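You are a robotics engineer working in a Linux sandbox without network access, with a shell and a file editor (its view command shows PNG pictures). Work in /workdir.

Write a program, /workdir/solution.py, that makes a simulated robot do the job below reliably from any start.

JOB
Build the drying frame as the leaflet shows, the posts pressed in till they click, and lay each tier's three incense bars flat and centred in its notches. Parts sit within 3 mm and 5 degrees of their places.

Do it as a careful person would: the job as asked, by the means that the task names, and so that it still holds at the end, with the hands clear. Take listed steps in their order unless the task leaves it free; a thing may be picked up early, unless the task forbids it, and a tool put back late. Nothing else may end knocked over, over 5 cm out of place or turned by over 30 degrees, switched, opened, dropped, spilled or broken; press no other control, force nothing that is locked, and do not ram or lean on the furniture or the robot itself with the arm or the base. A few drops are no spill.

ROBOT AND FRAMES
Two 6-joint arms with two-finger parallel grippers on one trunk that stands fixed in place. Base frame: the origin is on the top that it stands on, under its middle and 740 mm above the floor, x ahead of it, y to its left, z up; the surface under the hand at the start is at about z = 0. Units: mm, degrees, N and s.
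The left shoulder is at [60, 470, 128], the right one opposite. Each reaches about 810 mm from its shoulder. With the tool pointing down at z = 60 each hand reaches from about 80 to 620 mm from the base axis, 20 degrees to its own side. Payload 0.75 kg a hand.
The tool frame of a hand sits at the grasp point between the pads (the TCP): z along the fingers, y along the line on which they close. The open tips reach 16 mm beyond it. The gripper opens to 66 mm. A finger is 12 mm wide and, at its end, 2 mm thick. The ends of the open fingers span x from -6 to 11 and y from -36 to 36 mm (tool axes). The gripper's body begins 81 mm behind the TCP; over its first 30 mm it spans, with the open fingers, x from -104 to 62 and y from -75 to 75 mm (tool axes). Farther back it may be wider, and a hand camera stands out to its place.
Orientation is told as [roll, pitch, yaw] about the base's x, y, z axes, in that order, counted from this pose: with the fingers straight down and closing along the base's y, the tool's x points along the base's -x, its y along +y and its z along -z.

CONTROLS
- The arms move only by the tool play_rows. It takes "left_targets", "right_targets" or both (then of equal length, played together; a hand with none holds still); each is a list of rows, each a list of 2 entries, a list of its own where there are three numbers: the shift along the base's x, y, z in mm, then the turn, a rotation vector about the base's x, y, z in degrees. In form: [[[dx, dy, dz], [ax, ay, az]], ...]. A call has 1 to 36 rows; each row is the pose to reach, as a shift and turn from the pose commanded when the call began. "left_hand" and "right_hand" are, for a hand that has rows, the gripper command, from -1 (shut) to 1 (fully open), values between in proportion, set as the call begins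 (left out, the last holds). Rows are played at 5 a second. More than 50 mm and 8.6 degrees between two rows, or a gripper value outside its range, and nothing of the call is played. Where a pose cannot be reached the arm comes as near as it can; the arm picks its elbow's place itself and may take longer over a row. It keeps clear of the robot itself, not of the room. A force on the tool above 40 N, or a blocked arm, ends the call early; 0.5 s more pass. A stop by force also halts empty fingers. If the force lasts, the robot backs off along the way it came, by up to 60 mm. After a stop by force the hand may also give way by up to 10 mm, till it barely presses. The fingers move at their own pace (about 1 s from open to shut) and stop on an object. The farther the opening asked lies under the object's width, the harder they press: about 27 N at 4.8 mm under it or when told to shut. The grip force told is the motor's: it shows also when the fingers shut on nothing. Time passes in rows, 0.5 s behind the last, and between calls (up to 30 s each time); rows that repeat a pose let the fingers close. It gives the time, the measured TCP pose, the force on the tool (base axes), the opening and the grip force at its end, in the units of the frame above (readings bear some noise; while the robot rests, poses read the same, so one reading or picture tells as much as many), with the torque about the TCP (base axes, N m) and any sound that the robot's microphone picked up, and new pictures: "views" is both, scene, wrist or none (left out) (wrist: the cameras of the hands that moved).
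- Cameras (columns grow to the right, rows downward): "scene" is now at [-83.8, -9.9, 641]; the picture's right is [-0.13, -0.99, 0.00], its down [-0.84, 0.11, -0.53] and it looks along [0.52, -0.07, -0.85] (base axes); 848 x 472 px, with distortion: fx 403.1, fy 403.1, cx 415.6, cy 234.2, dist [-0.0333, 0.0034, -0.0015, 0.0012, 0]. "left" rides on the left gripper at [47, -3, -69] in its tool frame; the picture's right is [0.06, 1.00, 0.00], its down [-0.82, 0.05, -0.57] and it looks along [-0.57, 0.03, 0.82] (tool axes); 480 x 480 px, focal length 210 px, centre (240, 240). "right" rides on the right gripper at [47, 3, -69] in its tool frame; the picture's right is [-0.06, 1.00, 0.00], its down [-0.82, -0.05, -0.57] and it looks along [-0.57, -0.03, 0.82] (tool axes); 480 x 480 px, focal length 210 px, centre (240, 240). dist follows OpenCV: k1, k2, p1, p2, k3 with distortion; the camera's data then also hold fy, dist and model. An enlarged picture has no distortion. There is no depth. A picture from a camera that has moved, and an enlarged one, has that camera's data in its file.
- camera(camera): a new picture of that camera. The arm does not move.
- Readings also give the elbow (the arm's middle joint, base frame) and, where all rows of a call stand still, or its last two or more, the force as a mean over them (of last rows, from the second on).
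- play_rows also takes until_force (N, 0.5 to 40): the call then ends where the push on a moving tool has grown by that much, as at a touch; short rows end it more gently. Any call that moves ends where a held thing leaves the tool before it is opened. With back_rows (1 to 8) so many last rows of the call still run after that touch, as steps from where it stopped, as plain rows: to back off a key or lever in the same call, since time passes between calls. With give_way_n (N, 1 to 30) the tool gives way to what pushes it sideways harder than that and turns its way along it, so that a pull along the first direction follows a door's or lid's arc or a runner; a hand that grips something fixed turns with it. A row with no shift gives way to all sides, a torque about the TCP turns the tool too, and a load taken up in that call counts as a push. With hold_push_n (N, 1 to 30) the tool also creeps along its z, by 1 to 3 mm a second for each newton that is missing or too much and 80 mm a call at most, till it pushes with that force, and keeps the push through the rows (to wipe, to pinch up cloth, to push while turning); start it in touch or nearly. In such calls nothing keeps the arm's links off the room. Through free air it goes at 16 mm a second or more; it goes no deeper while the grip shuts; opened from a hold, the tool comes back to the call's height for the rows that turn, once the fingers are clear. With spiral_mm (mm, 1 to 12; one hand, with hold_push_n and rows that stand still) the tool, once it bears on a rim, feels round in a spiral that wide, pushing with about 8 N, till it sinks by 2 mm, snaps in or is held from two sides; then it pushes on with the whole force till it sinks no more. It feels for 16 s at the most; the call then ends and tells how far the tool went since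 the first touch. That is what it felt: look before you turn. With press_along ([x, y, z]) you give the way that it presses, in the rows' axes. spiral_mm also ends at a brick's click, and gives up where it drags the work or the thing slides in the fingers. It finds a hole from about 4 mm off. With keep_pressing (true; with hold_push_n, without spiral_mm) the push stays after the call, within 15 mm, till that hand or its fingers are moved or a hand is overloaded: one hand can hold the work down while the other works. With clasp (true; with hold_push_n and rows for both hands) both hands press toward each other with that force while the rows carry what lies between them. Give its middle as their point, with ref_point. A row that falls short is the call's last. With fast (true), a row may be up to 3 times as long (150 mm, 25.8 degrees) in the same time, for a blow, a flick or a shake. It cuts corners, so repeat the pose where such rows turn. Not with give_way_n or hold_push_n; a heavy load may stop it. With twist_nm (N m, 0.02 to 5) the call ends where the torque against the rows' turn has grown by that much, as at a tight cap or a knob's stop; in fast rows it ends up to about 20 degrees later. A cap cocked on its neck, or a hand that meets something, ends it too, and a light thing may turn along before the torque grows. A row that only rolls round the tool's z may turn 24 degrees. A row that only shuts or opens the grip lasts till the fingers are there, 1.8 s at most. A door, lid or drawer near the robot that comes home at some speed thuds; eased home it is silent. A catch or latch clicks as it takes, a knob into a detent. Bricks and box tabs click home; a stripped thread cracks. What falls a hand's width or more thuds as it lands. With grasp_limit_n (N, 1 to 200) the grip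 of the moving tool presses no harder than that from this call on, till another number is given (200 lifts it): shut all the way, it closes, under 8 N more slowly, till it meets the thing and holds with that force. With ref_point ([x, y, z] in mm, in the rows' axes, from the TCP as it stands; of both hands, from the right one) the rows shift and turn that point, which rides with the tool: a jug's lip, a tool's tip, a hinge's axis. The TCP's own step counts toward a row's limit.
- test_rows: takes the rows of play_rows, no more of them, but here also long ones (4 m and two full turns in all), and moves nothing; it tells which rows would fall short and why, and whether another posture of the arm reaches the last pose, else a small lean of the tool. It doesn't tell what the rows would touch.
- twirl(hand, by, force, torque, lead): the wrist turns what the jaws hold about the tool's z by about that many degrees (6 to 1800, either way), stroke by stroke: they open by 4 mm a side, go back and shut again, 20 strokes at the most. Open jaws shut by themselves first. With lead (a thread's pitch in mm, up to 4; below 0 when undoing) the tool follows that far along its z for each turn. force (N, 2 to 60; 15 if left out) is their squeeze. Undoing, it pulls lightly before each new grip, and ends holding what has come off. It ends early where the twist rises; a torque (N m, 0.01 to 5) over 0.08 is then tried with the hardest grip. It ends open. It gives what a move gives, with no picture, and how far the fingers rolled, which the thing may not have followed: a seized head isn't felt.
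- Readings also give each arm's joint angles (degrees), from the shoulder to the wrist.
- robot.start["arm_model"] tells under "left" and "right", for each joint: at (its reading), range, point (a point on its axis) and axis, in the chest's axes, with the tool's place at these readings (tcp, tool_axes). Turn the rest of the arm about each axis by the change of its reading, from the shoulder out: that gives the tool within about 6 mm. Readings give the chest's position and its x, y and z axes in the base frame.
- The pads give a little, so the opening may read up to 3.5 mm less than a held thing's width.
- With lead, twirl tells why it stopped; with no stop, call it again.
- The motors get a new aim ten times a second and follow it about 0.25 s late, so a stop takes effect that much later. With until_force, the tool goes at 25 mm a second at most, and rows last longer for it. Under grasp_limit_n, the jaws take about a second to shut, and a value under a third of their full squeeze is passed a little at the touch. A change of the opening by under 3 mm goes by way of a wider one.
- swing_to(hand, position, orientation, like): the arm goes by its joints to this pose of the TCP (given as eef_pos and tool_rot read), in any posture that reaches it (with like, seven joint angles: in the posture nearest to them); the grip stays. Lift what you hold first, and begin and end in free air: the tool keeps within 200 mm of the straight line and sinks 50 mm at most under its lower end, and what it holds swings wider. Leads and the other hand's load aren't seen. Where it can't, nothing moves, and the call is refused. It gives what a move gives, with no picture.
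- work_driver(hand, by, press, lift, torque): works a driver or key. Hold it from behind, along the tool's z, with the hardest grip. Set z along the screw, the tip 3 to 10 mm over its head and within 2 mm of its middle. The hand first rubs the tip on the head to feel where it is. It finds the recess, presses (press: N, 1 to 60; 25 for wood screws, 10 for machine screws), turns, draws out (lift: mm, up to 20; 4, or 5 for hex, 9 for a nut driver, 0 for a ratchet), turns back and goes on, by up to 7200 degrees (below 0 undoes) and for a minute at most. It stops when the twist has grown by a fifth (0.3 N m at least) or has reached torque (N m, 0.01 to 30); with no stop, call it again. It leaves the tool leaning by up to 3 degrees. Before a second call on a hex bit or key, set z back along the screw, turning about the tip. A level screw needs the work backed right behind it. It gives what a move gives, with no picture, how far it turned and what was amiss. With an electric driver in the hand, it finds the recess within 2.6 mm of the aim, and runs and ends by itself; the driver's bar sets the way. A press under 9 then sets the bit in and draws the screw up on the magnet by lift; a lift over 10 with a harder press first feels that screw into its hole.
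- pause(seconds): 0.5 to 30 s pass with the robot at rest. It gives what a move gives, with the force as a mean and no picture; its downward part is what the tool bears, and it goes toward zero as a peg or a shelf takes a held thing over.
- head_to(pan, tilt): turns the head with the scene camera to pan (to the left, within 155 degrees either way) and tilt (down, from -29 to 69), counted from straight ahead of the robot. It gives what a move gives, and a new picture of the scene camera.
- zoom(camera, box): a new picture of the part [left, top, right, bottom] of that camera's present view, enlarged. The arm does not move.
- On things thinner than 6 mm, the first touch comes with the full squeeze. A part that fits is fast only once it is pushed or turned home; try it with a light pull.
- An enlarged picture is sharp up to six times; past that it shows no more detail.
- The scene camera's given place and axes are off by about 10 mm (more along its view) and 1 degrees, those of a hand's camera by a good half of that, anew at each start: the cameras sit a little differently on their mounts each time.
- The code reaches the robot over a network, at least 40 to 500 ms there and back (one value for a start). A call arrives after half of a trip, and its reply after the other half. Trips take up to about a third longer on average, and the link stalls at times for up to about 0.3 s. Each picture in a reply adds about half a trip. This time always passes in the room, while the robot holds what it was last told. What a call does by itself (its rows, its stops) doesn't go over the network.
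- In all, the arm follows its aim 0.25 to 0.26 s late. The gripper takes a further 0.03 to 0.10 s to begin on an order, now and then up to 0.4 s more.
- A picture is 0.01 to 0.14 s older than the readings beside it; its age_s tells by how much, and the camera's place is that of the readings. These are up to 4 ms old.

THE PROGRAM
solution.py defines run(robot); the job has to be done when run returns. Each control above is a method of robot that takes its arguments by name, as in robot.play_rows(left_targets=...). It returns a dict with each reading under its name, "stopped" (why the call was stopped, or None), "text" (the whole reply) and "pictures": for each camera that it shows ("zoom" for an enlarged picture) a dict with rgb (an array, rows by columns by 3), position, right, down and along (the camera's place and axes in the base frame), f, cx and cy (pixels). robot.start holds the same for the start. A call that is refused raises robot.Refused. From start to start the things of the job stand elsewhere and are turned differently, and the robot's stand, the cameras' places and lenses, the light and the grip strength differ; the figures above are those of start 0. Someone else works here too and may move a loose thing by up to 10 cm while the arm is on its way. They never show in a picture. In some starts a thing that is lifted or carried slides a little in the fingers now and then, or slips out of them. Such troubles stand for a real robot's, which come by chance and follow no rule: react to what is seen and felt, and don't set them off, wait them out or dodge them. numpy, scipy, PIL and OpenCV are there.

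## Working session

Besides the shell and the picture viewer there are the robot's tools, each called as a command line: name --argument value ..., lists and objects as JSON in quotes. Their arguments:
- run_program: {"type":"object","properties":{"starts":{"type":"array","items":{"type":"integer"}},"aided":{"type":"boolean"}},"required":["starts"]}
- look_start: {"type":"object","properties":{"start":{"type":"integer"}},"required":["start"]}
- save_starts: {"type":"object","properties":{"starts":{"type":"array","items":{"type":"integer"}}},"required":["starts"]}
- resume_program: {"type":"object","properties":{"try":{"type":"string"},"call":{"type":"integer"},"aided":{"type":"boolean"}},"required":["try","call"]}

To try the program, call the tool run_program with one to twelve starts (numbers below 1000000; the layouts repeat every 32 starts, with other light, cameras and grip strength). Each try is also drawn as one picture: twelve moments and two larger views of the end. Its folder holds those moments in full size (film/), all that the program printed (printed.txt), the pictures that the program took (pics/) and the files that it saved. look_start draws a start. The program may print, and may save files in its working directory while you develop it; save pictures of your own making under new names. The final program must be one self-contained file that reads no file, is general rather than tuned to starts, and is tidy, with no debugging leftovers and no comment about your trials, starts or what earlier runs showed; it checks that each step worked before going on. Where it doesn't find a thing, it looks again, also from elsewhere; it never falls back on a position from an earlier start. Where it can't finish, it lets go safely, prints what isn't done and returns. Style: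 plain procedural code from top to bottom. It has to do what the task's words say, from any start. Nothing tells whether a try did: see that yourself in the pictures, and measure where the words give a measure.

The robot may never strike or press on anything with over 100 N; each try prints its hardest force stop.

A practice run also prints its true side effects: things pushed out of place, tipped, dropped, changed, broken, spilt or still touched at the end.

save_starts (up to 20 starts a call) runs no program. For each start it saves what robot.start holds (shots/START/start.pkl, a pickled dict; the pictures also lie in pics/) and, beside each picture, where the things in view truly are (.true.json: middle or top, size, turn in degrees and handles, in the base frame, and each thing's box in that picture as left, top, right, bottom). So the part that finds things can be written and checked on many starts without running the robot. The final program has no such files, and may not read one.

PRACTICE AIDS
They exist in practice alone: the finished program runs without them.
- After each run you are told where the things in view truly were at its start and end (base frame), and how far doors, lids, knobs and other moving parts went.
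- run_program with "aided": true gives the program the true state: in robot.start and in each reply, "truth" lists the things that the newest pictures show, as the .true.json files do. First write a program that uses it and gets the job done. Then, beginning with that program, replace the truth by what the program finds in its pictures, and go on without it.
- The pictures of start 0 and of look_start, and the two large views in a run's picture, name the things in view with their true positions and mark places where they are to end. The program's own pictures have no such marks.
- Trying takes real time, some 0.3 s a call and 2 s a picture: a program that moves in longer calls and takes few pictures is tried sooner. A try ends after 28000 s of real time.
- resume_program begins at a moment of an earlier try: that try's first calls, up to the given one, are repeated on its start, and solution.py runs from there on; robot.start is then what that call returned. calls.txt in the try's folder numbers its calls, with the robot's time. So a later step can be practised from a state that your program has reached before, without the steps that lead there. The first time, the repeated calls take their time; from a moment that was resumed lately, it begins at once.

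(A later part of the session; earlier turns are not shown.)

```bash
cd /workdir && cat src/a_geo.py src/b_kin.py src/c_move.py src/d_shapes.py
```

```text
"""Builds the drying frame: four posts, then three tiers of two rails and three incense bars.

Lengths are in mm and angles in degrees. Poses are 4x4 matrices in the robot's base frame. A part's own
frame sits in its middle, with x along its length.
"""
from itertools import product
from types import SimpleNamespace as Record

import cv2
import numpy as np
from numpy.linalg import inv, norm
from scipy.spatial.transform import Rotation

world = Record()


class Trouble(Exception):
    """A step did not work out."""


# ---------------------------------------------------------------- geometry

def unit(v):
    v = np.asarray(v, float)
    return v / np.maximum(norm(v, axis=-1, keepdims=True), 1e-9)


def shift(x=0.0, y=0.0, z=0.0):
    pose = np.eye(4)
    pose[:3, 3] = x, y, z
    return pose


def turn(axis, angle):
    """Rotation about "x", "y" or "z"; an array of angles gives an array of poses."""
    i, j = {"x": (1, 2), "y": (2, 0), "z": (0, 1)}[axis]
    angle = np.radians(angle)
    pose = np.tile(np.eye(4), np.shape(angle) + (1, 1))
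    pose[..., i, i] = pose[..., j, j] = np.cos(angle)
    pose[..., j, i] = np.sin(angle)
    pose[..., i, j] = -np.sin(angle)
    return pose


def pose_of(six):
    """The pose of a shift and a rotation vector."""
    pose = shift(*six[:3])
    pose[:3, :3] = cv2.Rodrigues(np.radians(six[3:]))[0]
    return pose


def six_of(pose):
    return np.r_[pose[:3, 3], Rotation.from_matrix(pose[:3, :3]).as_rotvec(degrees=True)]


def nudged(pose, six):
    """The pose shifted along, and turned in place about, the base frame's axes."""
    moved = pose_of(six)
    moved[:3, :3] = moved[:3, :3] @ pose[:3, :3]
    moved[:3, 3] += pose[:3, 3]
    return moved


def gap(start, end):
    """The nudge that leads from one pose to another."""
    spin = Rotation.from_matrix(end[:3, :3] @ start[:3, :3].T).as_rotvec(degrees=True)
    return np.r_[end[:3, 3] - start[:3, 3], spin]


def carry(pose, points):
    return np.asarray(points) @ np.swapaxes(pose[..., :3, :3], -1, -2) + pose[..., None, :3, 3]


def heading(pose):
    return np.degrees(np.arctan2(pose[1, 0], pose[0, 0]))


# ---------------------------------------------------------------- kinematics

SIDES = {"left": 1, "right": -1}
UPPER_ARM, FOREARM, HAND = np.array([59.55, 0.0, 300.0]), 300.0, 199.75
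JOINT_AXES = "zyyzyz"
JOINT_LOW = np.array([-165, -95, 25, -165, -98, -168])
JOINT_HIGH = np.array([165, 66, 168, 165, 120, 168])
DOWN = turn("y", 180)


def links(arm, q):
    """The frames after each of the six joints, and the tool's."""
    q = np.asarray(q, float)
    offsets = [shift(*arm.shoulder), shift(), shift(*UPPER_ARM), shift(z=FOREARM), shift(), shift()]
    frames, frame = [], np.eye(4)
    for joint, (axis, offset) in enumerate(zip(JOINT_AXES, offsets)):
        frame = frame @ offset @ turn(axis, q[..., joint])
        frames.append(frame)
    return frames + [frame @ shift(z=HAND)]


def tool_at(arm, q):
    return links(arm, q)[-1]


def joints_for(arm, pose):
    """Joint angles for a tool pose or an array of them, elbow up; NaN where it is out of reach."""
    wrist = pose[..., :3, 3] - HAND * pose[..., :3, 2] - arm.shoulder
    out, up = np.hypot(wrist[..., 0], wrist[..., 1]), wrist[..., 2]
    upper, kink = norm(UPPER_ARM), np.arctan2(UPPER_ARM[0], UPPER_ARM[2])
    cosine = (out ** 2 + up ** 2 - upper ** 2 - FOREARM ** 2) / (2 * upper * FOREARM)
    bend = np.arccos(np.where(np.abs(cosine) <= 1, cosine, np.nan))
    lean = np.arctan2(out, up) - np.arctan2(FOREARM * np.sin(bend), upper + FOREARM * np.cos(bend))
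    q1, q2, q3 = np.degrees([np.arctan2(wrist[..., 1], wrist[..., 0]), lean - kink, bend + kink])
    rest = turn("y", -q2 - q3) @ turn("z", -q1) @ pose
    q4, q5, q6 = np.degrees([np.arctan2(rest[..., 1, 2], rest[..., 0, 2]),
                             np.arccos(np.clip(rest[..., 2, 2], -1, 1)),
                             np.arctan2(rest[..., 2, 1], -rest[..., 2, 0])])
    return np.stack([q1, q2, q3, q4, q5, q6], -1)


def jacobian(arm, q):
    """The tool's nudge for one degree of each joint."""
    frames = links(arm, q)
    axes = np.array([frame[:3, "xyz".index(axis)] for frame, axis in zip(frames, JOINT_AXES)])
    levers = frames[-1][:3, 3] - np.array([frame[:3, 3] for frame in frames[:6]])
    return np.vstack([np.radians(np.cross(axes, levers)).T, axes.T])


def weight_torques(arm, q):
    """Roughly what the arm's own weight puts on each joint, in N m."""
    frames = links(arm, q)
    origins = [frame[:3, 3] for frame in frames]
    masses = [(1, 0.8, (origins[1] + origins[2]) / 2), (3, 0.9, (origins[2] + origins[3]) / 2),
              (5, 0.75, carry(frames[6], [[-15, 0, -100]])[0])]
    torques = np.zeros(6)
    for joint, axis in enumerate(JOINT_AXES):
        moment = sum(mass * (centre - origins[joint]) for last, mass, centre in masses if joint <= last)
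        axle = frames[joint][:3, "xyz".index(axis)]
        torques[joint] = 9.81e-3 * (moment[0] * axle[1] - moment[1] * axle[0])
    return torques


def read_pose(arm):
    pose = shift(*world.reading[arm.name + "_eef_pos"])
    pose[:3, :3] = Rotation.from_euler("xyz", world.reading[arm.name + "_tool_rot"], degrees=True).as_matrix()
    return pose @ DOWN


def read_joints(arm):
    """The motors' angles, made finer by the tool pose that is read with them."""
    q = np.array(world.reading[arm.name + "_joint angles"])[[0, 1, 3, 4, 5, 6]]
    q = q * ([-1, 1, 1, -1, 1, -1] if arm.name == "left" else 1)
    weights = np.array([0.5, 0.5, 0.5, 1, 1, 1])
    slope = jacobian(arm, q) * weights[:, None]
    miss = gap(tool_at(arm, q), read_pose(arm)) * weights
    return q + np.linalg.solve(slope.T @ slope + np.eye(6), slope.T @ miss)


# ---------------------------------------------------------------- moving soft arms

# A joint rests at its command + bias + sag * torque - (friction + drag * |torque|) * way of its last move.
LAG = np.array([[0, 0.2, 0, 0, 0, 0], [0, 0.14, 0.15, 0.3, 0.3, 0], [0.3, 0.18, 0.1, 0.2, 0.08, 0.35],
                [0, 0.07, 0.08, 0, 0, 0]]).T
LAG_DOUBT = np.array([[0.2, 0.4, 0.5, 0.25, 0.25, 0.3], [0.01, 0.05, 0.05, 0.3, 0.3, 0.01],
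                      [0.08, 0.2, 0.15, 0.1, 0.08, 0.15], [0, 0.03, 0.03, 0, 0, 0]]).T
STIFFNESS = np.radians([260, 260, 260, 60, 80, 40])
EMPTY = 5.0


def new_arm(name):
    arm = Record(name=name, shoulder=np.array([60.0, 470.0 * SIDES[name], 128.0]), offsets=np.zeros(6),
                 lag=LAG.copy(), lag_doubt=np.array([np.diag(row ** 2) for row in LAG_DOUBT]), load=None,
                 adrift=False)
    arm.command = tool_at(arm, read_joints(arm) - LAG[:, 1] * weight_torques(arm, read_joints(arm)))
    return arm


def joints(arm):
    """The true joint angles."""
    return read_joints(arm) + arm.offsets


def tool(arm):
    return tool_at(arm, joints(arm))


def opening(arm):
    return world.reading[arm.name + "_width"]


def play(arm, poses, **options):
    """Sends commanded poses as rows. Returns why they were stopped, or None."""
    steps = []
    for before, pose in zip([arm.command, *poses], poses):
        way = gap(before, pose)
        count = int(max(norm(way[:3]) / 45, norm(way[3:]) / 8)) + 1
        steps += [nudged(before, way * part / count) for part in range(1, count + 1)]
    for first in range(0, len(steps), 36):
        batch = steps[first:first + 36]
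        rows = [gap(arm.command, pose).reshape(2, 3).tolist() for pose in batch]
        world.reading = world.robot.play_rows(**{arm.name + "_targets": rows}, **options)
        world.snapped |= "snap" in str(world.reading.get("heard"))
        arm.adrift |= bool(world.reading["stopped"])
        arm.command = resting_command(arm) if world.reading["stopped"] else batch[-1]
        if arm.load and opening(arm) < EMPTY:
            raise Trouble(f"the {arm.load.kind} has slipped out")
        if world.reading["stopped"]:
            return world.reading["stopped"]
    return None


def set_grip(arm, width, **options):
    play(arm, [arm.command], **{arm.name + "_hand": float(np.clip(width / 33 - 1, -1, 1))}, **options)


def lag_terms(arm, q, way):
    torques = weight_torques(arm, q)
    return np.c_[np.ones(6), torques, -way, -way * np.abs(torques)]


def command_for(arm, q, way):
    """The joint command that brings the joints to q against their weight and friction."""
    return q - arm.offsets - (arm.lag * lag_terms(arm, q, way)).sum(1)


def resting_command(arm):
    """The command under which the joints rest where they are. After a stop it is known in no other way."""
    return tool_at(arm, command_for(arm, joints(arm), np.zeros(6)))


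def learn_lag(arm, q, way, travel):
    """Updates the lag model with how far the joints have come to rest from q."""
    miss, terms = np.clip(joints(arm) - q, -1, 1), lag_terms(arm, q, way)
    for joint in np.flatnonzero(way):
        doubt, row = arm.lag_doubt[joint], terms[joint]
        doubt += np.diag([0.02, 0, 0.008, 0]) ** 2 * (1 + travel / 40)
        gain = doubt @ row / (row @ doubt @ row + 0.18 ** 2)
        arm.lag[joint] += gain * miss[joint]
        arm.lag[joint, 2:] = arm.lag[joint, 2:].clip(0, 1)
        doubt -= np.outer(gain, row @ doubt)


def row_lengths(poses, step):
    """How many rows each step between poses needs."""
    cosine = (np.einsum("nij,nij->n", poses[1:, :3, :3], poses[:-1, :3, :3]) - 1) / 2
    return np.maximum(norm(np.diff(poses[:, :3, 3], axis=0), axis=1) / step,
                      np.degrees(np.arccos(np.clip(cosine, -1, 1))) / 6)


def follow(arm, path, step=30.0, free=True):
    """Runs along a path of joint angles, eases in to its end and lets the joints rest there."""
    path = np.vstack([joints(arm), path])
    poses = tool_at(arm, path)
    done = np.r_[0, np.cumsum(row_lengths(poses, step) + 1e-6)]
    left = np.r_[0, np.cumsum(np.minimum(0.08 * 2.0 ** np.arange(int(done[-1]) + 6).clip(0, 5), 1))]
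    marks = done[-1] - left[left < done[-1]][::-1]
    commands, anchor, way = [], path[0], np.zeros(6)
    for q in np.array([np.interp(marks, done, column) for column in path.T]).T:
        moved = np.abs(q - anchor) > 0.015
        way, anchor = np.where(moved, np.sign(q - anchor), way), np.where(moved, q, anchor)
        commands.append(command_for(arm, q, way))
    commands += [commands[-1], commands[-1], command_for(arm, path[-1], np.zeros(6))]
    stopped = play(arm, tool_at(arm, commands))
    if free and not stopped and arm.adrift:
        arm.command, arm.adrift = resting_command(arm), np.abs(path[-1] - path[0]).min() < 1
    elif free and not stopped:
        learn_lag(arm, path[-1], way, norm(poses[-1, :3, 3] - poses[0, :3, 3]))
    return stopped


def push_down(arm, pose, force, sway=0.0):
    """Bears down at a tool pose with about that force; with sway, it also rubs round in a circle."""
    q = joints_for(arm, pose)
    if np.isnan(q).any():
        raise Trouble("the place is out of reach")
    bend = -force * np.degrees(jacobian(arm, q)[2]) / 1000 / STIFFNESS
    command = tool_at(arm, command_for(arm, q, np.clip(bend / 0.2, -1, 1)) + bend)
    poses = [nudged(arm.command, gap(arm.command, command) * part / 3) for part in (1, 2, 3)]
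    poses += [nudged(command, sway * np.array([np.cos(angle), np.sin(angle), 0, 0, 0, 0.25 * np.sin(2 * angle)]))
              for angle in np.radians(np.arange(0, 450, 30)) if sway]
    return play(arm, poses + [command] * 3)


def joint_line(start, end):
    return np.linspace(start, end, int(np.abs(end - start).max() / 2) + 2)


def tool_line(arm, start, end):
    """Joint angles along the straight line between two tool poses."""
    way = gap(start, end)
    count = int(max(norm(way[:3]) / 8, norm(way[3:]) / 2)) + 2
    return joints_for(arm, np.array([nudged(start, way * part) for part in np.linspace(0, 1, count)]))


# ---------------------------------------------------------------- the things and their edges

# Hue range and least strength, in a plane of log colour ratios that is set by the blue of the table.
HUES = {"table": (110, 180, 0.06), "green": (-145, -97, 0.17), "pale": (-97, -52, 0.2), "brown": (-52, -29, 0.17),
        "red": (-29, 5, 0.2)}
COLOURS = [*HUES, "grey", "robot"]
CORNERS = np.array([[x, y, z] for x in (-1, 1) for y in (-1, 1) for z in (-1, 1)], float)


def edge(start, end, face1, face2, crease=1.0, step=3.0):
    """Points along an edge. A row holds the point, its direction, the normals of the two faces that
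    meet there, and how well the edge shows when it is not on the outline."""
    start, end = np.array(start, float), np.array(end, float)
    count = max(1, round(norm(end - start) / step))
    points = start + np.outer((np.arange(count) + 0.5) / count, end - start)
    return np.c_[points, np.tile(np.r_[unit(end - start), unit(face1), unit(face2), crease], (count, 1))]


def ring(x, y, z, radius, face1, face2, count=20):
    """A level circular edge; its faces' normals are given as (outward, upward)."""
    angle = (np.arange(count) + 0.5) * 2 * np.pi / count
    out, up = np.c_[np.cos(angle), np.sin(angle), 0 * angle], np.array([0, 0, 1.0])
    return np.c_[[x, y, z] + radius * out, np.cross(up, out), face1[0] * out + face1[1] * up,
                 face2[0] * out + face2[1] * up, np.ones(count)]


def prism(profile, width, step=3.0):
    """The edges of a counter-clockwise (x, z) profile that is drawn out along y."""
    points = np.insert(np.array(profile, float), 1, 0, axis=1)
    ways = np.roll(points, -1, 0) - points
    faces, half, edges = np.cross([0, 1, 0], ways), np.array([0, width / 2, 0]), []
    for i, point in enumerate(points):
        edges += [edge(point + side, point + ways[i] + side, faces[i], side, step=step) for side in (half, -half)]
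        if faces[i - 1] @ ways[i] < 0:
            edges.append(edge(point - half, point + half, faces[i - 1], faces[i], step=step))
    return np.vstack(edges)


def placed_edges(pose, edges):
    directions = edges[:, 3:12].reshape(-1, 3, 3) @ pose[:3, :3].T
    return np.c_[carry(pose, edges[:, :3]), directions.reshape(-1, 9), edges[:, 12:]]


def shape(colour, size, edges, blocks=None):
    """Blocks are the (middle, size) of the boxes that hide what lies behind the thing."""
    blocks = np.array(blocks or [((0, 0, 0), size)], float)
    return Record(colour=colour, size=np.array(size, float), blocks=blocks,
                  edges=np.c_[edges, np.full(len(edges), COLOURS.index(colour))])


def slab_shape(colour, length, width, height, holes=(), foot=0.0, step=3.0):
    x, z = length / 2, height / 2
    edges = [prism([(-x, foot - z), (x, foot - z), (x, z), (-x, z)], width, step)]
    edges += [ring(hx, hy, z - 1.7, 6.17, (-0.7, 0.7), (-0.7, 0.7)) for hx, hy in holes]
    blocks = [((0, 0, foot / 2 - bool(holes)), (length, width, height - foot - 2 * bool(holes)))]
    return shape(colour, (length, width, height), np.vstack(edges), blocks)


def rail_shape():
    profile = [(-74.3, -14), (74.3, -14), (74.3, 14)]
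    for x in NOTCHES[::-1]:
        profile += [(x + 11.8, 14), (x + 9, 10.9), (x + 9, 1), (x - 9, 1), (x - 9, 10.9), (x - 11.8, 14)]
    edges = [prism(profile + [(-74.3, 14)], 22)]
    edges += [ring(x, 0, 12.7, 6.5, (-0.7, 0.7), (-0.7, 0.7)) for x in (-HOLE_X, HOLE_X)]
    teeth = [((x, 0, -1), (length, 22, 26)) for x, length in ((-59, 30), (-17, 14), (17, 14), (59, 30))]
    return shape("pale", (148, 22, 28), np.vstack(edges), teeth + [((0, 0, -6.5), (148, 22, 15))])


def bar_shape(colour, length):
    """A bar's edges are rounded and its ends cut askew, so only the middle of each end is drawn."""
    x, y, z = length / 2, 7, 4.5
    edges = [edge((2 - x, v * y, w * z), (x - 2, v * y, w * z), (0, v, 0), (0, 0, w)) for v in (-1, 1) for w in (-1, 1)]
    edges += [edge((u * x, -3, w * z), (u * x, 3, w * z), (u, 0, 0), (0, 0, w), step=0.8) for u in (-1, 1) for w in (-1, 1)]
    return shape(colour, (165, 15, 11), np.vstack(edges), [((0, 0, 0), (length, 2 * y, 2 * z))])


def post_shape():
    end, edges = POST_LENGTH / 2, []
    for angle in range(0, 360, 15):
        before, middle, after = turn("z", angle + np.array([-7.5, 0, 7.5]))[:, :3, 0]
        edges.append(edge(6 * middle - [0, 0, end - 2], 6 * middle + [0, 0, end - 2], before, after, crease=0))
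    for up in (-1, 1):
        edges += [ring(0, 0, up * (end - 2), 6, (1, 0), (0.7, 0.7 * up), 28),
                  ring(0, 0, up * end, 4, (0, up), (0.7, 0.7 * up), 28)]
    edges = placed_edges(turn("y", 90), np.vstack(edges))
    edges[:, 12] *= 0.5
    return shape("pale", (POST_LENGTH, 12, 12), edges, [((0, 0, 0), (POST_LENGTH - 1, 8.6, 8.6))])


HOLE_X, HOLE_Y, NOTCHES, POST_LENGTH = 63.0, 60.0, (-34.0, 0.0, 34.0), 108.0
HOLES = [(x, y) for y in (-HOLE_Y, HOLE_Y) for x in (HOLE_X, -HOLE_X)]
TIERS = ("green", "red", "yellow")
SHAPES = {"base": slab_shape("brown", 172, 200, 24, HOLES, foot=3, step=4), "rail": rail_shape(),
          "holder": slab_shape("brown", 190, 50, 24), "post": post_shape(),
          "green": bar_shape("green", 163.6), "red": bar_shape("red", 164.8), "yellow": bar_shape("pale", 162)}


def finger_shape(width):
    """The edges of the finger ends that a hand's camera sees, in the tool frame."""
    points = np.array([[12.96, 13.13, -10], [7.84, 1.54, 15.87], [7.84, 0, 15.87], [-0.85, 0, 15.87]])
    faces = [[1, 0.5, 0.5], [1, 0, 0.5], [0, -1, 0]]
    edges = [edge((start + [0, width / 2, 0]) * side, (end + [0, width / 2, 0]) * side, face * side, [0, 0, 0], step=1.2)
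             for side in np.array([[1, 1, 1], [1, -1, 1]]) for start, end, face in zip(points, points[1:], faces)]
    return shape("grey", (0, 0, 0), np.vstack(edges))
```

```bash
cd /workdir && cat src/e_see.py
```

```text
# ---------------------------------------------------------------- fitting models to pictures

def guess(pose, doubt, parts=()):
    """A pose to be refined by pictures. Doubt is the spread of a shift and turn in its own frame, as six
    numbers or a matrix; parts are the (shape, pose in that frame) that move with it."""
    doubt = np.diag(doubt) if np.ndim(doubt) == 1 else doubt
    edges = np.vstack([placed_edges(at, part.edges) for part, at in parts] or [np.zeros((0, 14))])
    return Record(first=pose, pose=pose, doubt=np.array(doubt, float), steps=np.zeros(6), parts=parts, edges=edges)


def set_steps(body, steps):
    body.steps, body.pose = steps, body.first @ pose_of(body.doubt @ steps)


def told_pose(picture):
    pose = shift(*picture["position"])
    pose[:3, :3] = Rotation.from_matrix(np.c_[picture["right"], picture["down"], picture["along"]]).as_matrix()
    return pose


def make_view(camera, picture, pose, doubt):
    """Sorts a picture's pixels by colour and readies it for edge finding. The table in a camera's first
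    picture sets its colour balance and brightness."""
    rgb = picture["rgb"].astype(np.float32)
    soft = cv2.GaussianBlur(rgb, (0, 0), 0.8) + 4
    warm, cold, light = np.log(soft[..., 0] / soft[..., 1]), np.log(soft[..., 2] / soft[..., 1]), soft.mean(-1)
    if camera not in world.balance:
        lit = light > 0.55 * np.percentile(light, 80)
        blue = lit & (cold - warm > np.percentile((cold - warm)[lit], 92) - 0.15)
        world.balance[camera] = np.median(warm[blue]) + 0.2, np.median(cold[blue]) - 0.12, np.median(light[blue])
    warm_cast, cold_cast, table_light = world.balance[camera]
    warm, cold = warm - warm_cast, cold - cold_cast
    hue, strength = np.degrees(np.arctan2(cold, warm)), np.hypot(warm, cold) - 3 / light
    masks = {name: (low <= hue) & (hue < high) & (strength > least) for name, (low, high, least) in HUES.items()}
    masks["grey"] = (light < 0.75 * table_light) & ~np.any(list(masks.values()), 0)
    masks["robot"] = cv2.morphologyEx(masks["grey"].astype(np.uint8), cv2.MORPH_OPEN, np.ones((7, 7))) > 0
    layers = cv2.GaussianBlur(np.vstack([masks[name] for name in COLOURS]) * np.uint8(255), (0, 0), 0.8)
    smooth = cv2.GaussianBlur(rgb, (0, 0), 0.6) * np.float32(120 / table_light)
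    contrast = np.dstack([0.6 * smooth.mean(-1), 1.5 * (smooth[..., [0, 2]] - smooth[..., [1]])])
    return Record(masks=masks, layers=layers, blurred={}, contrast=contrast, eye=guess(pose, doubt),
                  rgb=picture["rgb"],  #D
                  f=picture["f"], centre=np.array([picture["cx"], picture["cy"]]) - 0.5, size=np.array(rgb.shape[1::-1]))


def project(view, points, pose=np.eye(4)):
    """The pixels of points that ride on a pose, or on each of an array of poses."""
    lens = np.array([[view.f, 0, view.centre[0]], [0, view.f, view.centre[1]], [0, 0, 1]])
    scaled = carry(lens @ (inv(view.eye.pose) @ pose)[..., :3, :], points)
    return scaled[..., :2] / np.maximum(scaled[..., 2:], 1)


def sample(image, pixels):
    return cv2.remap(image, pixels.astype(np.float32), None, cv2.INTER_LINEAR, borderMode=cv2.BORDER_REPLICATE)


def colour_at(view, layers, colours, pixels):
    """How much each row of pixels has of its colour."""
    pixels = pixels.astype(np.float32)
    pixels[..., 1] = pixels[..., 1].clip(0, view.size[1] - 1)
    pixels[..., 1] += view.size[1] * np.reshape(colours, (-1, 1))
    return sample(layers, pixels) / np.float32(255)


def blocks_of(parts):
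    """The hiding boxes of (shape, pose) pairs, a little shrunk so that they spare their own edges."""
    return [(pose @ shift(*middle), size / 2 - 0.3) for part, pose in parts for middle, size in part.blocks]


def hidden(eye, points, blocks):
    result = np.zeros(len(points), bool)
    for pose, half in blocks:
        start = (points - pose[:3, 3]) @ pose[:3, :3]
        ray = (eye - points) @ pose[:3, :3] + 1e-9
        one, other = (-half - start) / ray, (half - start) / ray
        near, far = np.minimum(one, other).max(1), np.maximum(one, other).min(1)
        result |= (half > 0).all() & (near < far) & (far > 0) & (near < 1)
    return result


def edges_in_view(view, body, blocks):
    """The body's edge points that the view shows, and how they move in it with the body and the camera."""
    eye = view.eye.pose[:3, 3]
    edges = placed_edges(body.pose, body.edges)
    sight = unit(eye - edges[:, :3])
    facing = np.c_[(sight * edges[:, 6:9]).sum(1), (sight * edges[:, 9:12]).sum(1)]
    two_faced = edges[:, 9:12].any(1)
    rim = facing.min(1) < 0.03
    pixels = project(view, edges[:, :3])
    keep = ((facing.max(1) > 0.03) | ~two_faced) & (rim | (edges[:, 12] > 0))
    keep &= ((pixels > 3) & (pixels < view.size - 4)).all(1) & ((edges[:, :3] - eye) @ view.eye.pose[:3, 2] > 15)
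    keep[keep] = ~hidden(eye, edges[keep, :3], blocks)
    edges, pixels, rim, own = edges[keep], pixels[keep], rim[keep], body.edges[keep, :3]
    along = unit(project(view, edges[:, :3] + 0.2 * edges[:, 3:6]) - pixels)
    across = along[:, ::-1] * [1, -1]
    outward = project(view, edges[:, :3] + 0.2 * (edges[:, 6:9] + edges[:, 9:12])) - pixels
    across *= np.where((outward * across).sum(1) < 0, -1, 1)[:, None]
    local = carry(inv(view.eye.pose), edges[:, :3])
    pull = np.c_[across, -(across * local[:, :2]).sum(1) / local[:, 2]] * view.f / local[:, 2:]
    own_pull = pull @ (inv(view.eye.pose) @ body.pose)[:3, :3]
    return Record(pixels=pixels, along=along, across=across, rim=rim, colours=edges[:, 13],
                  by_body=np.c_[own_pull, np.radians(np.cross(own, own_pull))] @ body.doubt,
                  by_eye=-np.c_[pull, np.radians(np.cross(local, pull))] @ view.eye.doubt)


def match_edges(view, seen, reach):
    """For each model point: how far across its edge the best real edge lies, and how much to trust it."""
    offsets = np.arange(-reach - 1.5, reach + 1.51, 0.5)
    across = seen.across[:, None]
    lines = seen.pixels[:, None] + across * offsets[:, None]
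    profile = sum(sample(view.contrast, lines + seen.along[:, None] * side) for side in (-1.2, 0, 1.2)) / 3
    slope = norm(profile[:, 4:] - profile[:, :-4], axis=2)
    before, here, after, offsets, lines = slope[:, :-2], slope[:, 1:-1], slope[:, 2:], offsets[3:-3], lines[:, 3:-3]
    inside, outside = (colour_at(view, view.layers, seen.colours, lines + side * across) for side in (-3, 3))
    likely = np.where(seen.rim[:, None], (0.05 + 0.95 * inside) * (1 - 0.6 * outside), 0.03 + 0.47 * inside * outside)
    robot = colour_at(view, view.layers, np.full(len(lines), COLOURS.index("robot")), lines + 3 * across)
    likely *= (1 - 0.8 * robot * seen.rim[:, None]) * (here >= before) * (here > after)
    best = np.arange(len(lines)), np.argmax(likely * np.sqrt(here) * np.exp(-0.5 * (offsets / reach) ** 2), 1)
    bend = np.minimum(before[best] - 2 * here[best] + after[best], -1e-6)
    miss = offsets[best[1]] + 0.25 * np.clip((before[best] - after[best]) / bend, -1, 1)
    return miss, likely[best] * np.clip((here[best] - 3) / 12, 0, 1)


def take_best(view, body, seen, trials, margin, by_contrast=False):
    """Makes that step of the body and the camera after which the outline best hugs the body's colour."""
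    if margin not in view.blurred:
        view.blurred[margin] = cv2.blur(cv2.blur(view.layers, (margin + 1,) * 2), (margin + 1,) * 2)
    rim = np.flatnonzero(seen.rim)[::seen.rim.sum() // 160 + 1]
    layers, colours, out = view.blurred[margin], seen.colours[rim], margin * seen.across[rim, None]
    moved = seen.pixels[rim, None] + (np.c_[seen.by_body, seen.by_eye][rim] @ trials.T)[..., None] * out / margin
    inside, outside = colour_at(view, layers, colours, moved - out), colour_at(view, layers, colours, moved + out)
    robot = colour_at(view, layers, np.full(len(rim), COLOURS.index("robot")), moved + out)
    merit = inside - outside
    if by_contrast:
        step = norm(sample(view.contrast, moved + out) - sample(view.contrast, moved - out), axis=2)
        merit += inside * np.minimum(step / 25, 1)
    trials = trials + np.r_[body.steps, view.eye.steps]
    best = trials[np.argmax((merit * (1 - 0.7 * robot)).sum(0) - 0.3 * (trials ** 2).sum(1))]
    set_steps(body, best[:6])
    set_steps(view.eye, best[6:])


def search(view, body, blocks):
    """Tries many poses within the doubt, ever more finely, and then slides the body along its length."""
    random = np.random.default_rng(0)
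    for spread in 1.2 / 2 ** np.arange(7):
        seen = edges_in_view(view, body, blocks)
        if seen.rim.sum() < 8:
            return
        slopes = np.c_[seen.by_body, seen.by_eye][seen.rim]
        scatter = spread * np.sqrt((slopes ** 2).sum(1).mean())
        if scatter < 1.5:
            break
        _, gains, ways = np.linalg.svd(slopes, full_matrices=False)
        ways = ways[gains > 0.08 * gains[0]]
        sizes = spread * np.linspace(0, 1, min(500 * len(ways), 2000)) ** 0.3
        trials = random.normal(size=(len(sizes), len(ways))) @ ways * sizes[:, None]
        take_best(view, body, seen, trials, 2 if scatter < 12 else 4 if scatter < 24 else 8)
    lengthwise = np.r_[unit(np.linalg.pinv(body.doubt)[:, 0]), np.zeros(6)]
    take_best(view, body, seen, np.outer(np.linspace(-3, 3, 121), lengthwise), 2, by_contrast=True)


def fit(views, bodies, others=(), sought=None, reaches=(6, 4, 3, 2)):
    """Moves bodies and cameras within their doubts till the models' edges lie on the pictures' edges.
    Each body gets its match (0 to 1) and the share of its outline that was in sight, both per view.
    Returns the certainty (inverse covariance) of all the steps."""
    def blocks():
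        return blocks_of([(part, body.pose @ at) for body in bodies for part, at in body.parts] + list(others))

    for body in bodies if sought is None else sought:
        search(views[0], body, blocks())
    moving = list(bodies) + [view.eye for view in views]
    for reach in reaches:
        slopes, misses, trusts, boxes = [], [], [], blocks()
        for b, body in enumerate(bodies):
            body.match, body.shown = np.zeros((2, len(views)))
            for v, view in enumerate(views):
                seen = edges_in_view(view, body, boxes)
                if not len(seen.pixels):
                    continue
                miss, trust = match_edges(view, seen, reach)
                slope = np.zeros((len(miss), len(moving), 6))
                slope[:, b], slope[:, len(bodies) + v] = seen.by_body, seen.by_eye
                slopes.append(slope.reshape(len(miss), -1))
                misses.append(miss)
                trusts.append(trust)
                body.match[v], body.shown[v] = judge(view, seen, miss, trust)
                body.__dict__.setdefault("dots", {})[v] = seen.pixels, (np.abs(miss) < 1.5) & (trust > 0.1)  #D
        steps = np.concatenate([each.steps for each in moving])
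        certainty, change = np.eye(len(steps)), np.zeros(len(steps))
        if not slopes:
            break
        slope, miss, trust = np.vstack(slopes), np.concatenate(misses), np.concatenate(trusts)
        for scale in reach * np.array([1, 0.6, 0.4, 0.3, 0.25, 0.25]):
            weight = trust / (1 + ((slope @ change - miss) / scale) ** 2) ** 2 / (reach / 2) ** 2
            certainty = slope.T @ (slope * weight[:, None]) + np.eye(len(steps))
            change = np.linalg.solve(certainty, slope.T @ (weight * miss) - steps)
        for each, new in zip(moving, (steps + change).reshape(-1, 6)):
            set_steps(each, new)
    return certainty


def judge(view, seen, miss, trust):
    """The share of the outline that lies on real edges, and how many of its points the robot leaves free."""
    dark = np.full(len(miss), COLOURS.index("robot"))
    behind_robot = colour_at(view, view.layers, dark, seen.pixels[:, None] + 3 * seen.across[:, None])[:, 0] > 0.5
    free = seen.rim & ~behind_robot
    return ((np.abs(miss) < 1.5) & (trust > 0.15))[free].sum() / max(free.sum(), 8), free.sum()


def zoom_view(box, doubt=(0, 0, 0, 0, 0, 0)):
    picture = world.robot.zoom(camera="scene", box=[int(side) for side in box])["pictures"]["zoom"]
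    return make_view("scene", picture, told_pose(picture) @ world.scene_error, doubt)


def scene_view(around=None, doubt=(0, 0, 0, 0, 0, 0)):
    """A new picture of the scene camera: all of it, or enlarged around some points."""
    if around is None:
        return zoom_view([0, 0, *world.scene.size], doubt)
    pixels = project(world.scene, around)
    half = np.max((np.ptp(pixels, axis=0) / 2 + 12) / world.scene.size).clip(0.09, 0.5) * world.scene.size
    middle = np.clip((pixels.min(0) + pixels.max(0)) / 2, half, world.scene.size - half)
    return zoom_view(np.r_[middle - half, middle + half], doubt)


def aim_head(pan, tilt):
    world.reading, world.pan = world.robot.head_to(pan=pan, tilt=tilt), pan
    picture = world.reading["pictures"]["scene"]
    world.scene = make_view("scene", picture, told_pose(picture) @ world.scene_error, np.zeros(6))


def hand_view(arm):
    """A new picture of the hand's camera, with the arm's readings at that time."""
    play(arm, [arm.command], views="wrist")
    return make_view(arm.name, world.reading["pictures"][arm.name], tool(arm) @ arm.mount, np.zeros(6))
```

```bash
cd /workdir && cat src/f_find.py
```

```text
# ---------------------------------------------------------------- finding the things

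NEEDED = {"base": 1, "holder": 1, "post": 4, "rail": 6, "green": 3, "red": 3, "yellow": 3}
STEPS = {("post", 0): "the posts",
         ("rail", 0): "the lowest rails", ("green", 0): "the green bars",
         ("rail", 1): "the middle rails", ("red", 1): "the red bars",
         ("rail", 2): "the top rails", ("yellow", 2): "the yellow bars"}
HOLDER_SEATS = [shift(x, 0, 51) @ turn("y", -90) for x in (-69.75, -23.25, 23.25, 69.75)]
ROLLS = {"rail": (0, 90, -90, 180), **{colour: (0, 90) for colour in TIERS}}
CELL = 3.5
PLAN = np.stack(np.meshgrid(np.arange(-190, 820, CELL), np.arange(-680, 680, CELL), indexing="ij"), -1)


def things_of(kind):
    return [thing for thing in world.things if thing.kind == kind]


def parts_of(things):
    return [(SHAPES[thing.kind], thing.pose) for thing in things]


def without(things, *left_out):
    return [thing for thing in things if not any(thing is other for other in left_out)]


def corners_of(part, pose):
    return carry(pose, CORNERS * part.size / 2)


def spine_of(part, pose):
    return carry(pose, np.outer(np.linspace(-0.46, 0.46, 24), [part.size[0], 0, 0]))


def roll_of(kind, pose):
    """By how much a part has rolled off its proper side."""
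    return max(ROLLS.get(kind, (0,)), key=lambda roll: (pose @ turn("x", -roll))[2, 2])


def rolled_size(part, roll):
    return np.abs(turn("x", roll)[:3, :3] @ part.size)


def stands(thing):
    return abs(thing.pose[2, 0]) > 0.9


def lies_flat(kind, pose):
    """Whether both ends of a part rest on the table."""
    length, _, height = rolled_size(SHAPES[kind], roll_of(kind, pose))
    return pose[2, 3] + abs(pose[2, 0]) * length / 2 < height / 2 + 6


def laid_flat(kind, pose):
    roll = roll_of(kind, pose)
    return shift(*pose[:2, 3], rolled_size(SHAPES[kind], roll)[2] / 2) @ turn("z", heading(pose)) @ turn("x", roll)


def lies_awry(thing):
    if thing.kind == "post":
        return not any(norm((thing.pose - holder.pose @ seat)[:3, 3]) < 15
                       for holder in things_of("holder") for seat in HOLDER_SEATS)
    return roll_of(thing.kind, thing.pose) != 0 or not lies_flat(thing.kind, thing.pose)


def level_doubt(pose, slide, spin, rise=0.0, tilt=0.0):
    """A doubt given along the table's axes, turned into the frame of the pose."""
    return np.kron(np.eye(2), pose[:3, :3].T) * [slide, slide, rise, tilt, tilt, spin]


def levelled(view, found, model):
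    """The pose found, slid along the line of sight to the height of the model pose and given its tilt."""
    eye = view.eye.pose[:3, 3]
    ray = found[:3, 3] - eye
    pose = turn("z", gap(model, found)[5]) @ model
    pose[:3, 3] = eye + ray * (model[2, 3] - eye[2]) / ray[2]
    return pose


def seen_at(view, image, points, pose, outside=0.0):
    pixels = project(view, points, pose).astype(np.float32)
    return cv2.remap(image, pixels, None, cv2.INTER_LINEAR, borderValue=outside)


def from_above(view, mask, height, outside=0.0):
    """A mask of the picture as it lies on the plan of the table, at that height."""
    points = np.dstack([PLAN, np.zeros(PLAN.shape[:2])])
    return seen_at(view, mask.astype(np.float32), points, shift(z=height), outside)


def covered_by(view, parts):
    mask = np.zeros(view.size[::-1], np.uint8)
    for part, pose in parts:
        corners = corners_of(part, pose)
        if ((corners - view.eye.pose[:3, 3]) @ view.eye.pose[:3, 2]).min() > 5:
            cv2.fillConvexPoly(mask, cv2.convexHull(project(view, corners).round().astype(np.int32)), 1)
    return cv2.dilate(mask, np.ones((3, 3))) > 0


def filled(view, part, pose, others):
    """How much of the part's length has its colour in the picture, and how much of that length is in sight."""
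    spine = spine_of(part, pose)
    pixels = project(view, spine)[None]
    free = ((pixels[0] > 0) & (pixels[0] < view.size - 1)).all(1)
    free &= ~hidden(view.eye.pose[:3, 3], spine, blocks_of(parts_of(others)))
    free &= colour_at(view, view.layers, COLOURS.index("robot"), pixels)[0] < 0.5
    own = colour_at(view, view.layers, COLOURS.index(part.colour), pixels)[0] > 0.4
    return own[free].sum() / max(free.sum(), 1), free.mean()


def relief(margin):
    """How high the things that can bear a part stand over the plan of the table, all widened by the margin."""
    heights = np.zeros(PLAN.shape[:2], np.float32)
    bearers = blocks_of(parts_of([thing for thing in world.things if not stands(thing)]))
    boxes = [carry(pose, CORNERS * (half + [margin, margin, 1])) for pose, half in bearers]
    for corners in sorted(boxes, key=lambda corners: corners[:, 2].max()):
        cells = ((corners[:, :2] - PLAN[0, 0]) / CELL).round().astype(np.int32)
        cv2.fillConvexPoly(heights, cv2.convexHull(cells[:, ::-1].copy()), corners[:, 2].max())
    return heights


def resting_poses(heights, points, angle, length, height):
    """How a rod with that heading comes to rest on a relief, with its middle over each of the points."""
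    level, along = turn("z", angle), np.linspace(-length / 2, length / 2, 16 if heights.any() else 2)
    half = len(along) // 2
    cells = (points[:, None] + np.outer(along, level[:2, 0]) - PLAN[0, 0]) / CELL
    below = sample(heights, cells[..., ::-1])
    slopes = (below[:, None, half:] - below[:, :half, None]) / (along[half:] - along[:half, None])
    middles = (below[:, :half, None] - slopes * along[:half, None]).reshape(len(points), -1)
    pitch = np.arctan(slopes.reshape(len(points), -1)[np.arange(len(points)), middles.argmax(1)])
    poses = level @ turn("y", -np.degrees(pitch))
    poses[:, :3, 3] = np.c_[points, middles.max(1) + height / 2 / np.cos(pitch)]
    return poses


def likely_places(view, part, roll, count):
    """The resting poses in which the most unexplained colour lies in the shape of the part."""
    length, width, height = rolled_size(part, roll)
    heights, known = relief(min(width / 2 - 3, 10)), parts_of(world.things)
    own = view.masks[part.colour] & ~covered_by(view, [each for each in known if each[0].colour == part.colour])
    unseen = (view.masks["robot"] | covered_by(view, known)) & ~own
    highest, possible = cv2.dilate(heights, np.ones((41, 41))), False
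    for level in (0, 12, 30, 60, 90) if world.upset else (0,):
        near = cv2.dilate(from_above(view, own, level + height / 2) * world.table, np.ones((15, 15))) > 0.5
        possible |= near & (level <= highest) & (from_above(view, own | unseen, level + height / 2, outside=1) > 0.5)
    points = np.dstack([PLAN, heights * world.upset])[possible & (world.table > 0)]
    points = points[::len(points) // 5000 + 1]
    if not len(points):
        return []
    along, across = (np.linspace(-1, 1, min(int(side / 14) + 2, 11)) for side in (length, width))
    inside = np.array([(u * (length / 2 - 4), v * (width / 2 - 4), 0) for u in along for v in across])
    around = np.array([(u, v, 0) for u in along for v in (-1, 1)] + [(u, v / 2, 0) for u in (-1, 1) for v in across])
    around = around * (np.array([length, width, 0]) / 2 + height / 2 + 5)
    own, evidence = own.astype(np.float32), (own + 0.3 * unseen).astype(np.float32)
    best, poses, places = np.zeros(len(points)), np.zeros((len(points), 4, 4)), []
    trials = [resting_poses(heights * world.upset, points[:, :2], angle, length, height) for angle in range(0, 180, 4)]
    if world.upset and part is SHAPES["post"]:
        trials.append(np.array([shift(x, y, z + length / 2) @ STANDING for x, y, z in points]))
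    for resting in trials:
        scores = seen_at(view, evidence, inside, resting, 0.3).mean(1) - seen_at(view, own, around, resting).mean(1)
        poses[scores > best], best = resting[scores > best], np.maximum(best, scores)
    while len(places) < count and best.max() > 0.42:
        top = poses[np.argmax(best)]
        places.append(top @ turn("x", roll))
        best[(np.abs(carry(inv(top), poses[:, :3, 3])) < [0.8 * length, width, 8]).all(1)] = 0
    return places


def test_place(view, kind, pose, doubt, others):
    """Fits a thing near a pose. Its score is high only if both its edges and its colour are there."""
    if kind == "holder":
        return test_holder(view, pose, doubt, others)
    body = guess(pose, doubt, [(SHAPES[kind], np.eye(4))])
    fit([view], [body], parts_of(others))
    colour, body.in_sight = filled(view, SHAPES[kind], body.pose, others)
    body.score = body.match[0] * colour ** 2
    return body


def test_holder(view, pose, doubt, others):
    """The holder is dark and partly hidden by its posts, so these are fitted with it and its colour decides."""
    parts = [(SHAPES["holder"], np.eye(4))] + [(SHAPES["post"], seat) for seat in HOLDER_SEATS]
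    others = [thing for thing in others if thing.kind != "post"]
    bodies = [guess(pose @ shift(slide * norm(doubt[0])), doubt, parts) for slide in (0, -2, 2, -4, 4)]
    for body in bodies:
        fit([view], [body], parts_of(others))
    body = max(bodies, key=lambda each: each.match[0])
    top = [filled(view, SHAPES["holder"], body.pose @ shift(0, side, 12), others) for side in (-15, 15)]
    body.score, body.in_sight = max(top)
    return body


def overlaps(kind, pose, things):
    """Whether a thing in this pose would lie within one of the others."""
    spine = spine_of(SHAPES[kind], pose)
    return any((np.abs(carry(inv(thing.pose), spine)) < SHAPES[thing.kind].size / 2).all(1).mean() > 0.25
               for thing in things)


def add_thing(kind, pose, slot=None):
    world.things.append(Record(kind=kind, pose=pose, slot=slot, foot_known=pose[2, 0] > 0.9))


def forget(thing):
    world.things = without(world.things, thing)


def lacking(kind):
    return NEEDED[kind] - len(things_of(kind))


def sits_in(thing, slot):
    return thing.slot is not None and norm((thing.slot - slot)[:3, 3]) < 1


def placed_in(kind, tier):
    return [thing for thing in world.things for slot in slots_of(kind, tier) if sits_in(thing, slot)]


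def free_slots(kind, tier):
    return [slot for slot in slots_of(kind, tier) if not any(sits_in(thing, slot) for thing in world.things)]


def steps_left():
    return [step for step in STEPS if free_slots(*step)]


def find_seated_posts(view):
    """Looks for posts in the holder and, after a mishap, for one that has dropped into a hole of the base."""
    seats = [holder.pose @ seat for holder in things_of("holder") for seat in HOLDER_SEATS]
    seats += [shift(z=3) @ world.base.pose @ slot for slot in free_slots("post", 0) if world.upset]
    for pose in seats:
        if lacking("post") and not overlaps("post", pose, world.things):
            body = test_place(view, "post", pose, level_doubt(pose, 2, 0, 0.5, 1 + 2 * world.upset), world.things)
            dbg("seat", body.pose[:3, 3], body.match, body.score, body.in_sight)  #D
            if body.score > 0.3:
                add_thing("post", body.pose)


def test_threaded(view, slot, others):
    """The best fit of a rail that hangs on its posts, at any height over its slot."""
    poses = [shift(z=height) @ world.base.pose @ slot for height in np.arange(0, entry_height("rail", slot) + 6, 12)]
    bodies = [test_place(view, "rail", pose, level_doubt(pose, 0.7, 0.4, 4, 0.5 + 2 * (pose is not poses[0])), others)
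              for pose in poses]
    return max(bodies, key=lambda body: body.score + 0.1 * (body is bodies[0]))


def find_threaded_rails(view):
    """Looks for a rail that has dropped onto its posts."""
    due = [slot for kind, tier in steps_left()[:1] if kind == "rail" for slot in free_slots(kind, tier)]
    for slot in due if lacking("rail") else []:
        body = test_threaded(view, slot, world.things)
        dbg("threaded", body.pose[:3, 3], body.match, body.score, body.in_sight)  #D
        if lacking("rail") and body.score > 0.65:
            add_thing("rail", world.base.pose @ slot, slot)


def sight_doubt(view, pose):
    """The doubt that one picture leaves about a part: in depth, in tilt toward the camera, and in roll."""
    ray = unit((inv(pose) @ view.eye.pose)[:3, 3])
    ways = np.c_[np.r_[12 * ray, 0, 0, 0], np.r_[0, 0, 0, 12 * unit(np.cross(ray, [1, 0, 0]))],
                 np.diag([6, 0.7, 0.7, 8, 0.7, 0.7])]
    return np.linalg.cholesky(ways @ ways.T)


def second_view(kind, pose, first):
    """A hand's view of a part, some 50 degrees round it from the first view; None if there is none."""
    def bearing(eye):
        _, side, up = (turn("z", -heading(pose)) @ (eye - pose)[:, 3])[:3]
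        return np.degrees(np.arctan2(side, up))

    wanted = bearing(first.eye.pose) - 50 * np.sign(bearing(first.eye.pose))
    spine, blocks, options = spine_of(SHAPES[kind], pose), blocks_of(parts_of(world.things)), []
    for arm in [arm for arm in world.arms if not arm.load]:
        for q in viewpoints(arm, pose[:3, 3], 170) + viewpoints(arm, pose[:3, 3], 230):
            eye = tool_at(arm, q) @ arm.mount
            cost = abs(bearing(eye) - wanted) + 50 * hidden(eye[:3, 3], spine, blocks).mean()
            cost += norm(q - arm.rest) / 10 + norm((eye - pose)[:, 3]) / 6 + world.random.uniform(0, 10)
            options.append((cost, arm, tool_at(arm, q)))
    if not options:
        return None
    _, arm, viewpoint = min(options, key=lambda each: each[0])
    set_grip(arm, 66)
    go_to(arm, viewpoint)
    view = hand_view(arm)
    park(arm)
    return tied(view, kind, pose)


def tied(view, kind, pose):
    """Sets a camera's place by the things that lie around a part."""
    landmarks = frame_things() + [thing for thing in loose_things() if not lies_awry(thing)]
    view.eye = guess(view.eye.pose, [2, 2, 2, 0.2, 0.2, 0.2])
    fit([view], [guess(np.eye(4), np.zeros(6), parts_of(landmarks))], [(SHAPES[kind], pose)], sought=[])
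    dbg("tied", view.eye.doubt @ view.eye.steps)  #D
    view.eye = guess(view.eye.pose, np.zeros(6))
    return view


def triangulate(kind, pose, first, second):
    """Fits to both views a part that the first one shows in this pose."""
    others = frame_things() + loose_things()
    body = guess(pose, sight_doubt(first, pose), [(SHAPES[kind], np.eye(4))])
    fit([first], [body], parts_of(others), sought=[], reaches=(8, 4))
    fit([second, first], [body], parts_of(others))
    colour = filled(second, SHAPES[kind], body.pose, others)[0]
    body.score = body.match.mean() * colour ** 2 + 0.03 * (roll_of(kind, pose) == 0) + 0.03 * lies_flat(kind, body.pose)
    dbg("two views", roll_of(kind, pose), body.pose[:3, 3], heading(body.pose), body.pose[2, :2], body.match, body.shown, body.score)  #D
    snap(f"two{int(100 * body.score)}_", [second, first], [body])  #D
    return body


def sightings(view, kind):
    """The (score, pose) in which one view shows parts of a kind, best first. They lie on the table or,
    after a mishap, any way up and on other things."""
    found = []
    for roll in ROLLS.get(kind, (0,)) if world.upset else (0,):
        for pose in likely_places(view, SHAPES[kind], roll, lacking(kind) + 3):
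            flat = lies_flat(kind, pose)
            body = test_place(view, kind, pose, level_doubt(pose, 5, 3, 8, 0.5 if flat else 6), world.things)
            dbg("place", kind, roll, flat, body.pose[:3, 3], heading(body.pose), body.pose[2, 0], body.match, body.score, body.in_sight)  #D
            if body.score > (0.4 if world.upset else 0.5):
                found.append((body.score + 0.03 * flat, levelled(view, body.pose, pose) if flat else body.pose))
    return sorted(found, key=lambda each: -each[0])


def examine(kind, pose, score, first):
    """One picture tells little about how a fallen part lies, so a second one has to bear it out."""
    second = second_view(kind, pose, first)
    body, upright = Record(pose=pose, score=score - 0.1), pose @ turn("x", -roll_of(kind, pose))
    if second:
        bodies = [triangulate(kind, upright @ turn("x", roll), first, second) for roll in ROLLS.get(kind, (0,))]
        bodies += [triangulate(kind, other, second, first) for _, other in sightings(second, kind)[:4]]
        body = max(bodies, key=lambda each: each.score)
    if body.score < min(0.8, 0.85 - 0.04 * world.mishaps):
        world.mirages.append(Record(kind=kind, pose=pose))
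    elif lies_flat(kind, body.pose):
        add_thing(kind, levelled(first, body.pose, laid_flat(kind, body.pose)))
    else:
        add_thing(kind, body.pose)


def find_lying(view, kind):
    for score, pose in sightings(view, kind) if lacking(kind) else []:
        if lacking(kind) and not overlaps(kind, pose, world.things + world.mirages):
            if world.upset and kind != "holder":
                examine(kind, pose, score, view)
            else:
                add_thing(kind, pose)


def find_missing(view):
    """Adds the things that the view shows and that are not known yet."""
    find_lying(view, "base")
    find_lying(view, "holder")
    find_seated_posts(view)
    if world.upset:
        find_threaded_rails(view)
    for kind in ("rail", *TIERS, "post"):
        find_lying(view, kind)


def frame_things():
    return [world.base] + [thing for thing in world.things if thing.slot is not None]


def loose_things():
    return without(world.things, *frame_things(), *[arm.load for arm in world.arms])


def frame_parts():
    """The frame as far as it is built, in the frame of its base. The bars are too lumpy to go by."""
    return [(SHAPES[thing.kind], inv(world.base.pose) @ thing.pose) for thing in frame_things() if thing.kind not in TIERS]


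def laid_bars():
    return [thing for thing in frame_things() if thing.kind in TIERS]


def move_frame(pose):
    world.base.pose = pose
    for thing in frame_things()[1:]:
        thing.pose = pose @ thing.slot


def locate_frame(view, others):
    """Follows the frame if it has slid a little on the table."""
    frame = guess(world.base.pose, [3, 3, 0, 0, 0, 1], frame_parts())
    fit([view], [frame], others)
    dbg("frame", frame.doubt @ frame.steps, frame.match)  #D
    if frame.match[0] < 0.5:
        raise Trouble("the frame is not where it was")
    move_frame(frame.pose)


def find_frame(view):
    """Looks for the frame where it was and all around."""
    frames = [guess(world.base.pose, [3, 3, 0, 0, 0, 1], frame_parts())]
    frames += [guess(world.base.pose @ shift(x, y), [22, 22, 0, 0, 0, 10], frame_parts())
               for x in (0, -35, 35, -70, 70, -105, 105) for y in (0, -50, 50, -100, 100)]
    for tried, frame in enumerate(frames, 1):
        fit([view], [frame], parts_of(laid_bars()))
        if frame.match[0] > 0.75:
            break
    frame = max(frames[:tried], key=lambda frame: frame.match[0])
    dbg("find frame", tried, gap(world.base.pose, frame.pose), frame.match)  #D
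    if frame.match[0] < 0.5:
        raise Trouble("the frame is not in sight")
    move_frame(frame.pose)


def forget_moved(view):
    """Follows the loose things that have shifted a little, and forgets those that have left their places."""
    for thing in loose_things():
        doubt = level_doubt(thing.pose, 2, 1, 3, 0.5)
        body = test_place(view, thing.kind, thing.pose, doubt, without(world.things, thing))
        if body.in_sight > 0.3 and body.score < (0.3 if thing.kind == "post" else 0.45):
            dbg("gone", thing.kind, thing.pose[:3, 3], body.score, body.in_sight)  #D
            forget(thing)
        elif min(body.score, body.match[0]) > 0.7 and norm((body.pose - thing.pose)[:3, 3]) > 3:
            thing.pose = levelled(view, body.pose, thing.pose)


def find_table(view):
    """Measures the blue table top; the walls stand at its far and right edges."""
    blue = PLAN[cv2.morphologyEx(from_above(view, view.masks["table"], 0), cv2.MORPH_OPEN, np.ones((9, 9))) > 0.5]
    if len(blue) < 5000:
        raise Trouble("the table is not in sight")
    low, high = np.percentile(blue, [0.1, 99.9], axis=0)
    world.far, world.right = high[0], min(low[1], -585)
    world.table = ((PLAN > low + 15) & (PLAN < high - 15)).all(-1).astype(np.float32)


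def find_leaflet(view):
    """Measures the foot of the leaflet, which leans against the far wall behind the base: x and both ends in y."""
    x, y = world.base.pose[:2, 3]
    paper = from_above(view, ~np.any(list(view.masks.values()), 0), 0)
    paper = cv2.morphologyEx(paper, cv2.MORPH_OPEN, np.ones((3, 3))) > 0.5
    cells = PLAN[paper & (PLAN[..., 0] > x + 95) & (PLAN[..., 0] < world.far - 100) & (np.abs(PLAN[..., 1] - y) < 330)]
    foot, low, high = world.far - 205, y - 270, y + 270
    if len(cells) > 300:
        foot = np.percentile(cells[:, 0], 1) - 3
        low, high = np.percentile(cells[cells[:, 0] < foot + 48, 1], [1, 99])
        low, high = min(low - 8, high - 420), max(high + 8, low + 420)
    world.leaflet = foot, low, high
    world.table[(PLAN[..., 0] > foot + 10) & (low < PLAN[..., 1]) & (PLAN[..., 1] < high)] = 0
```

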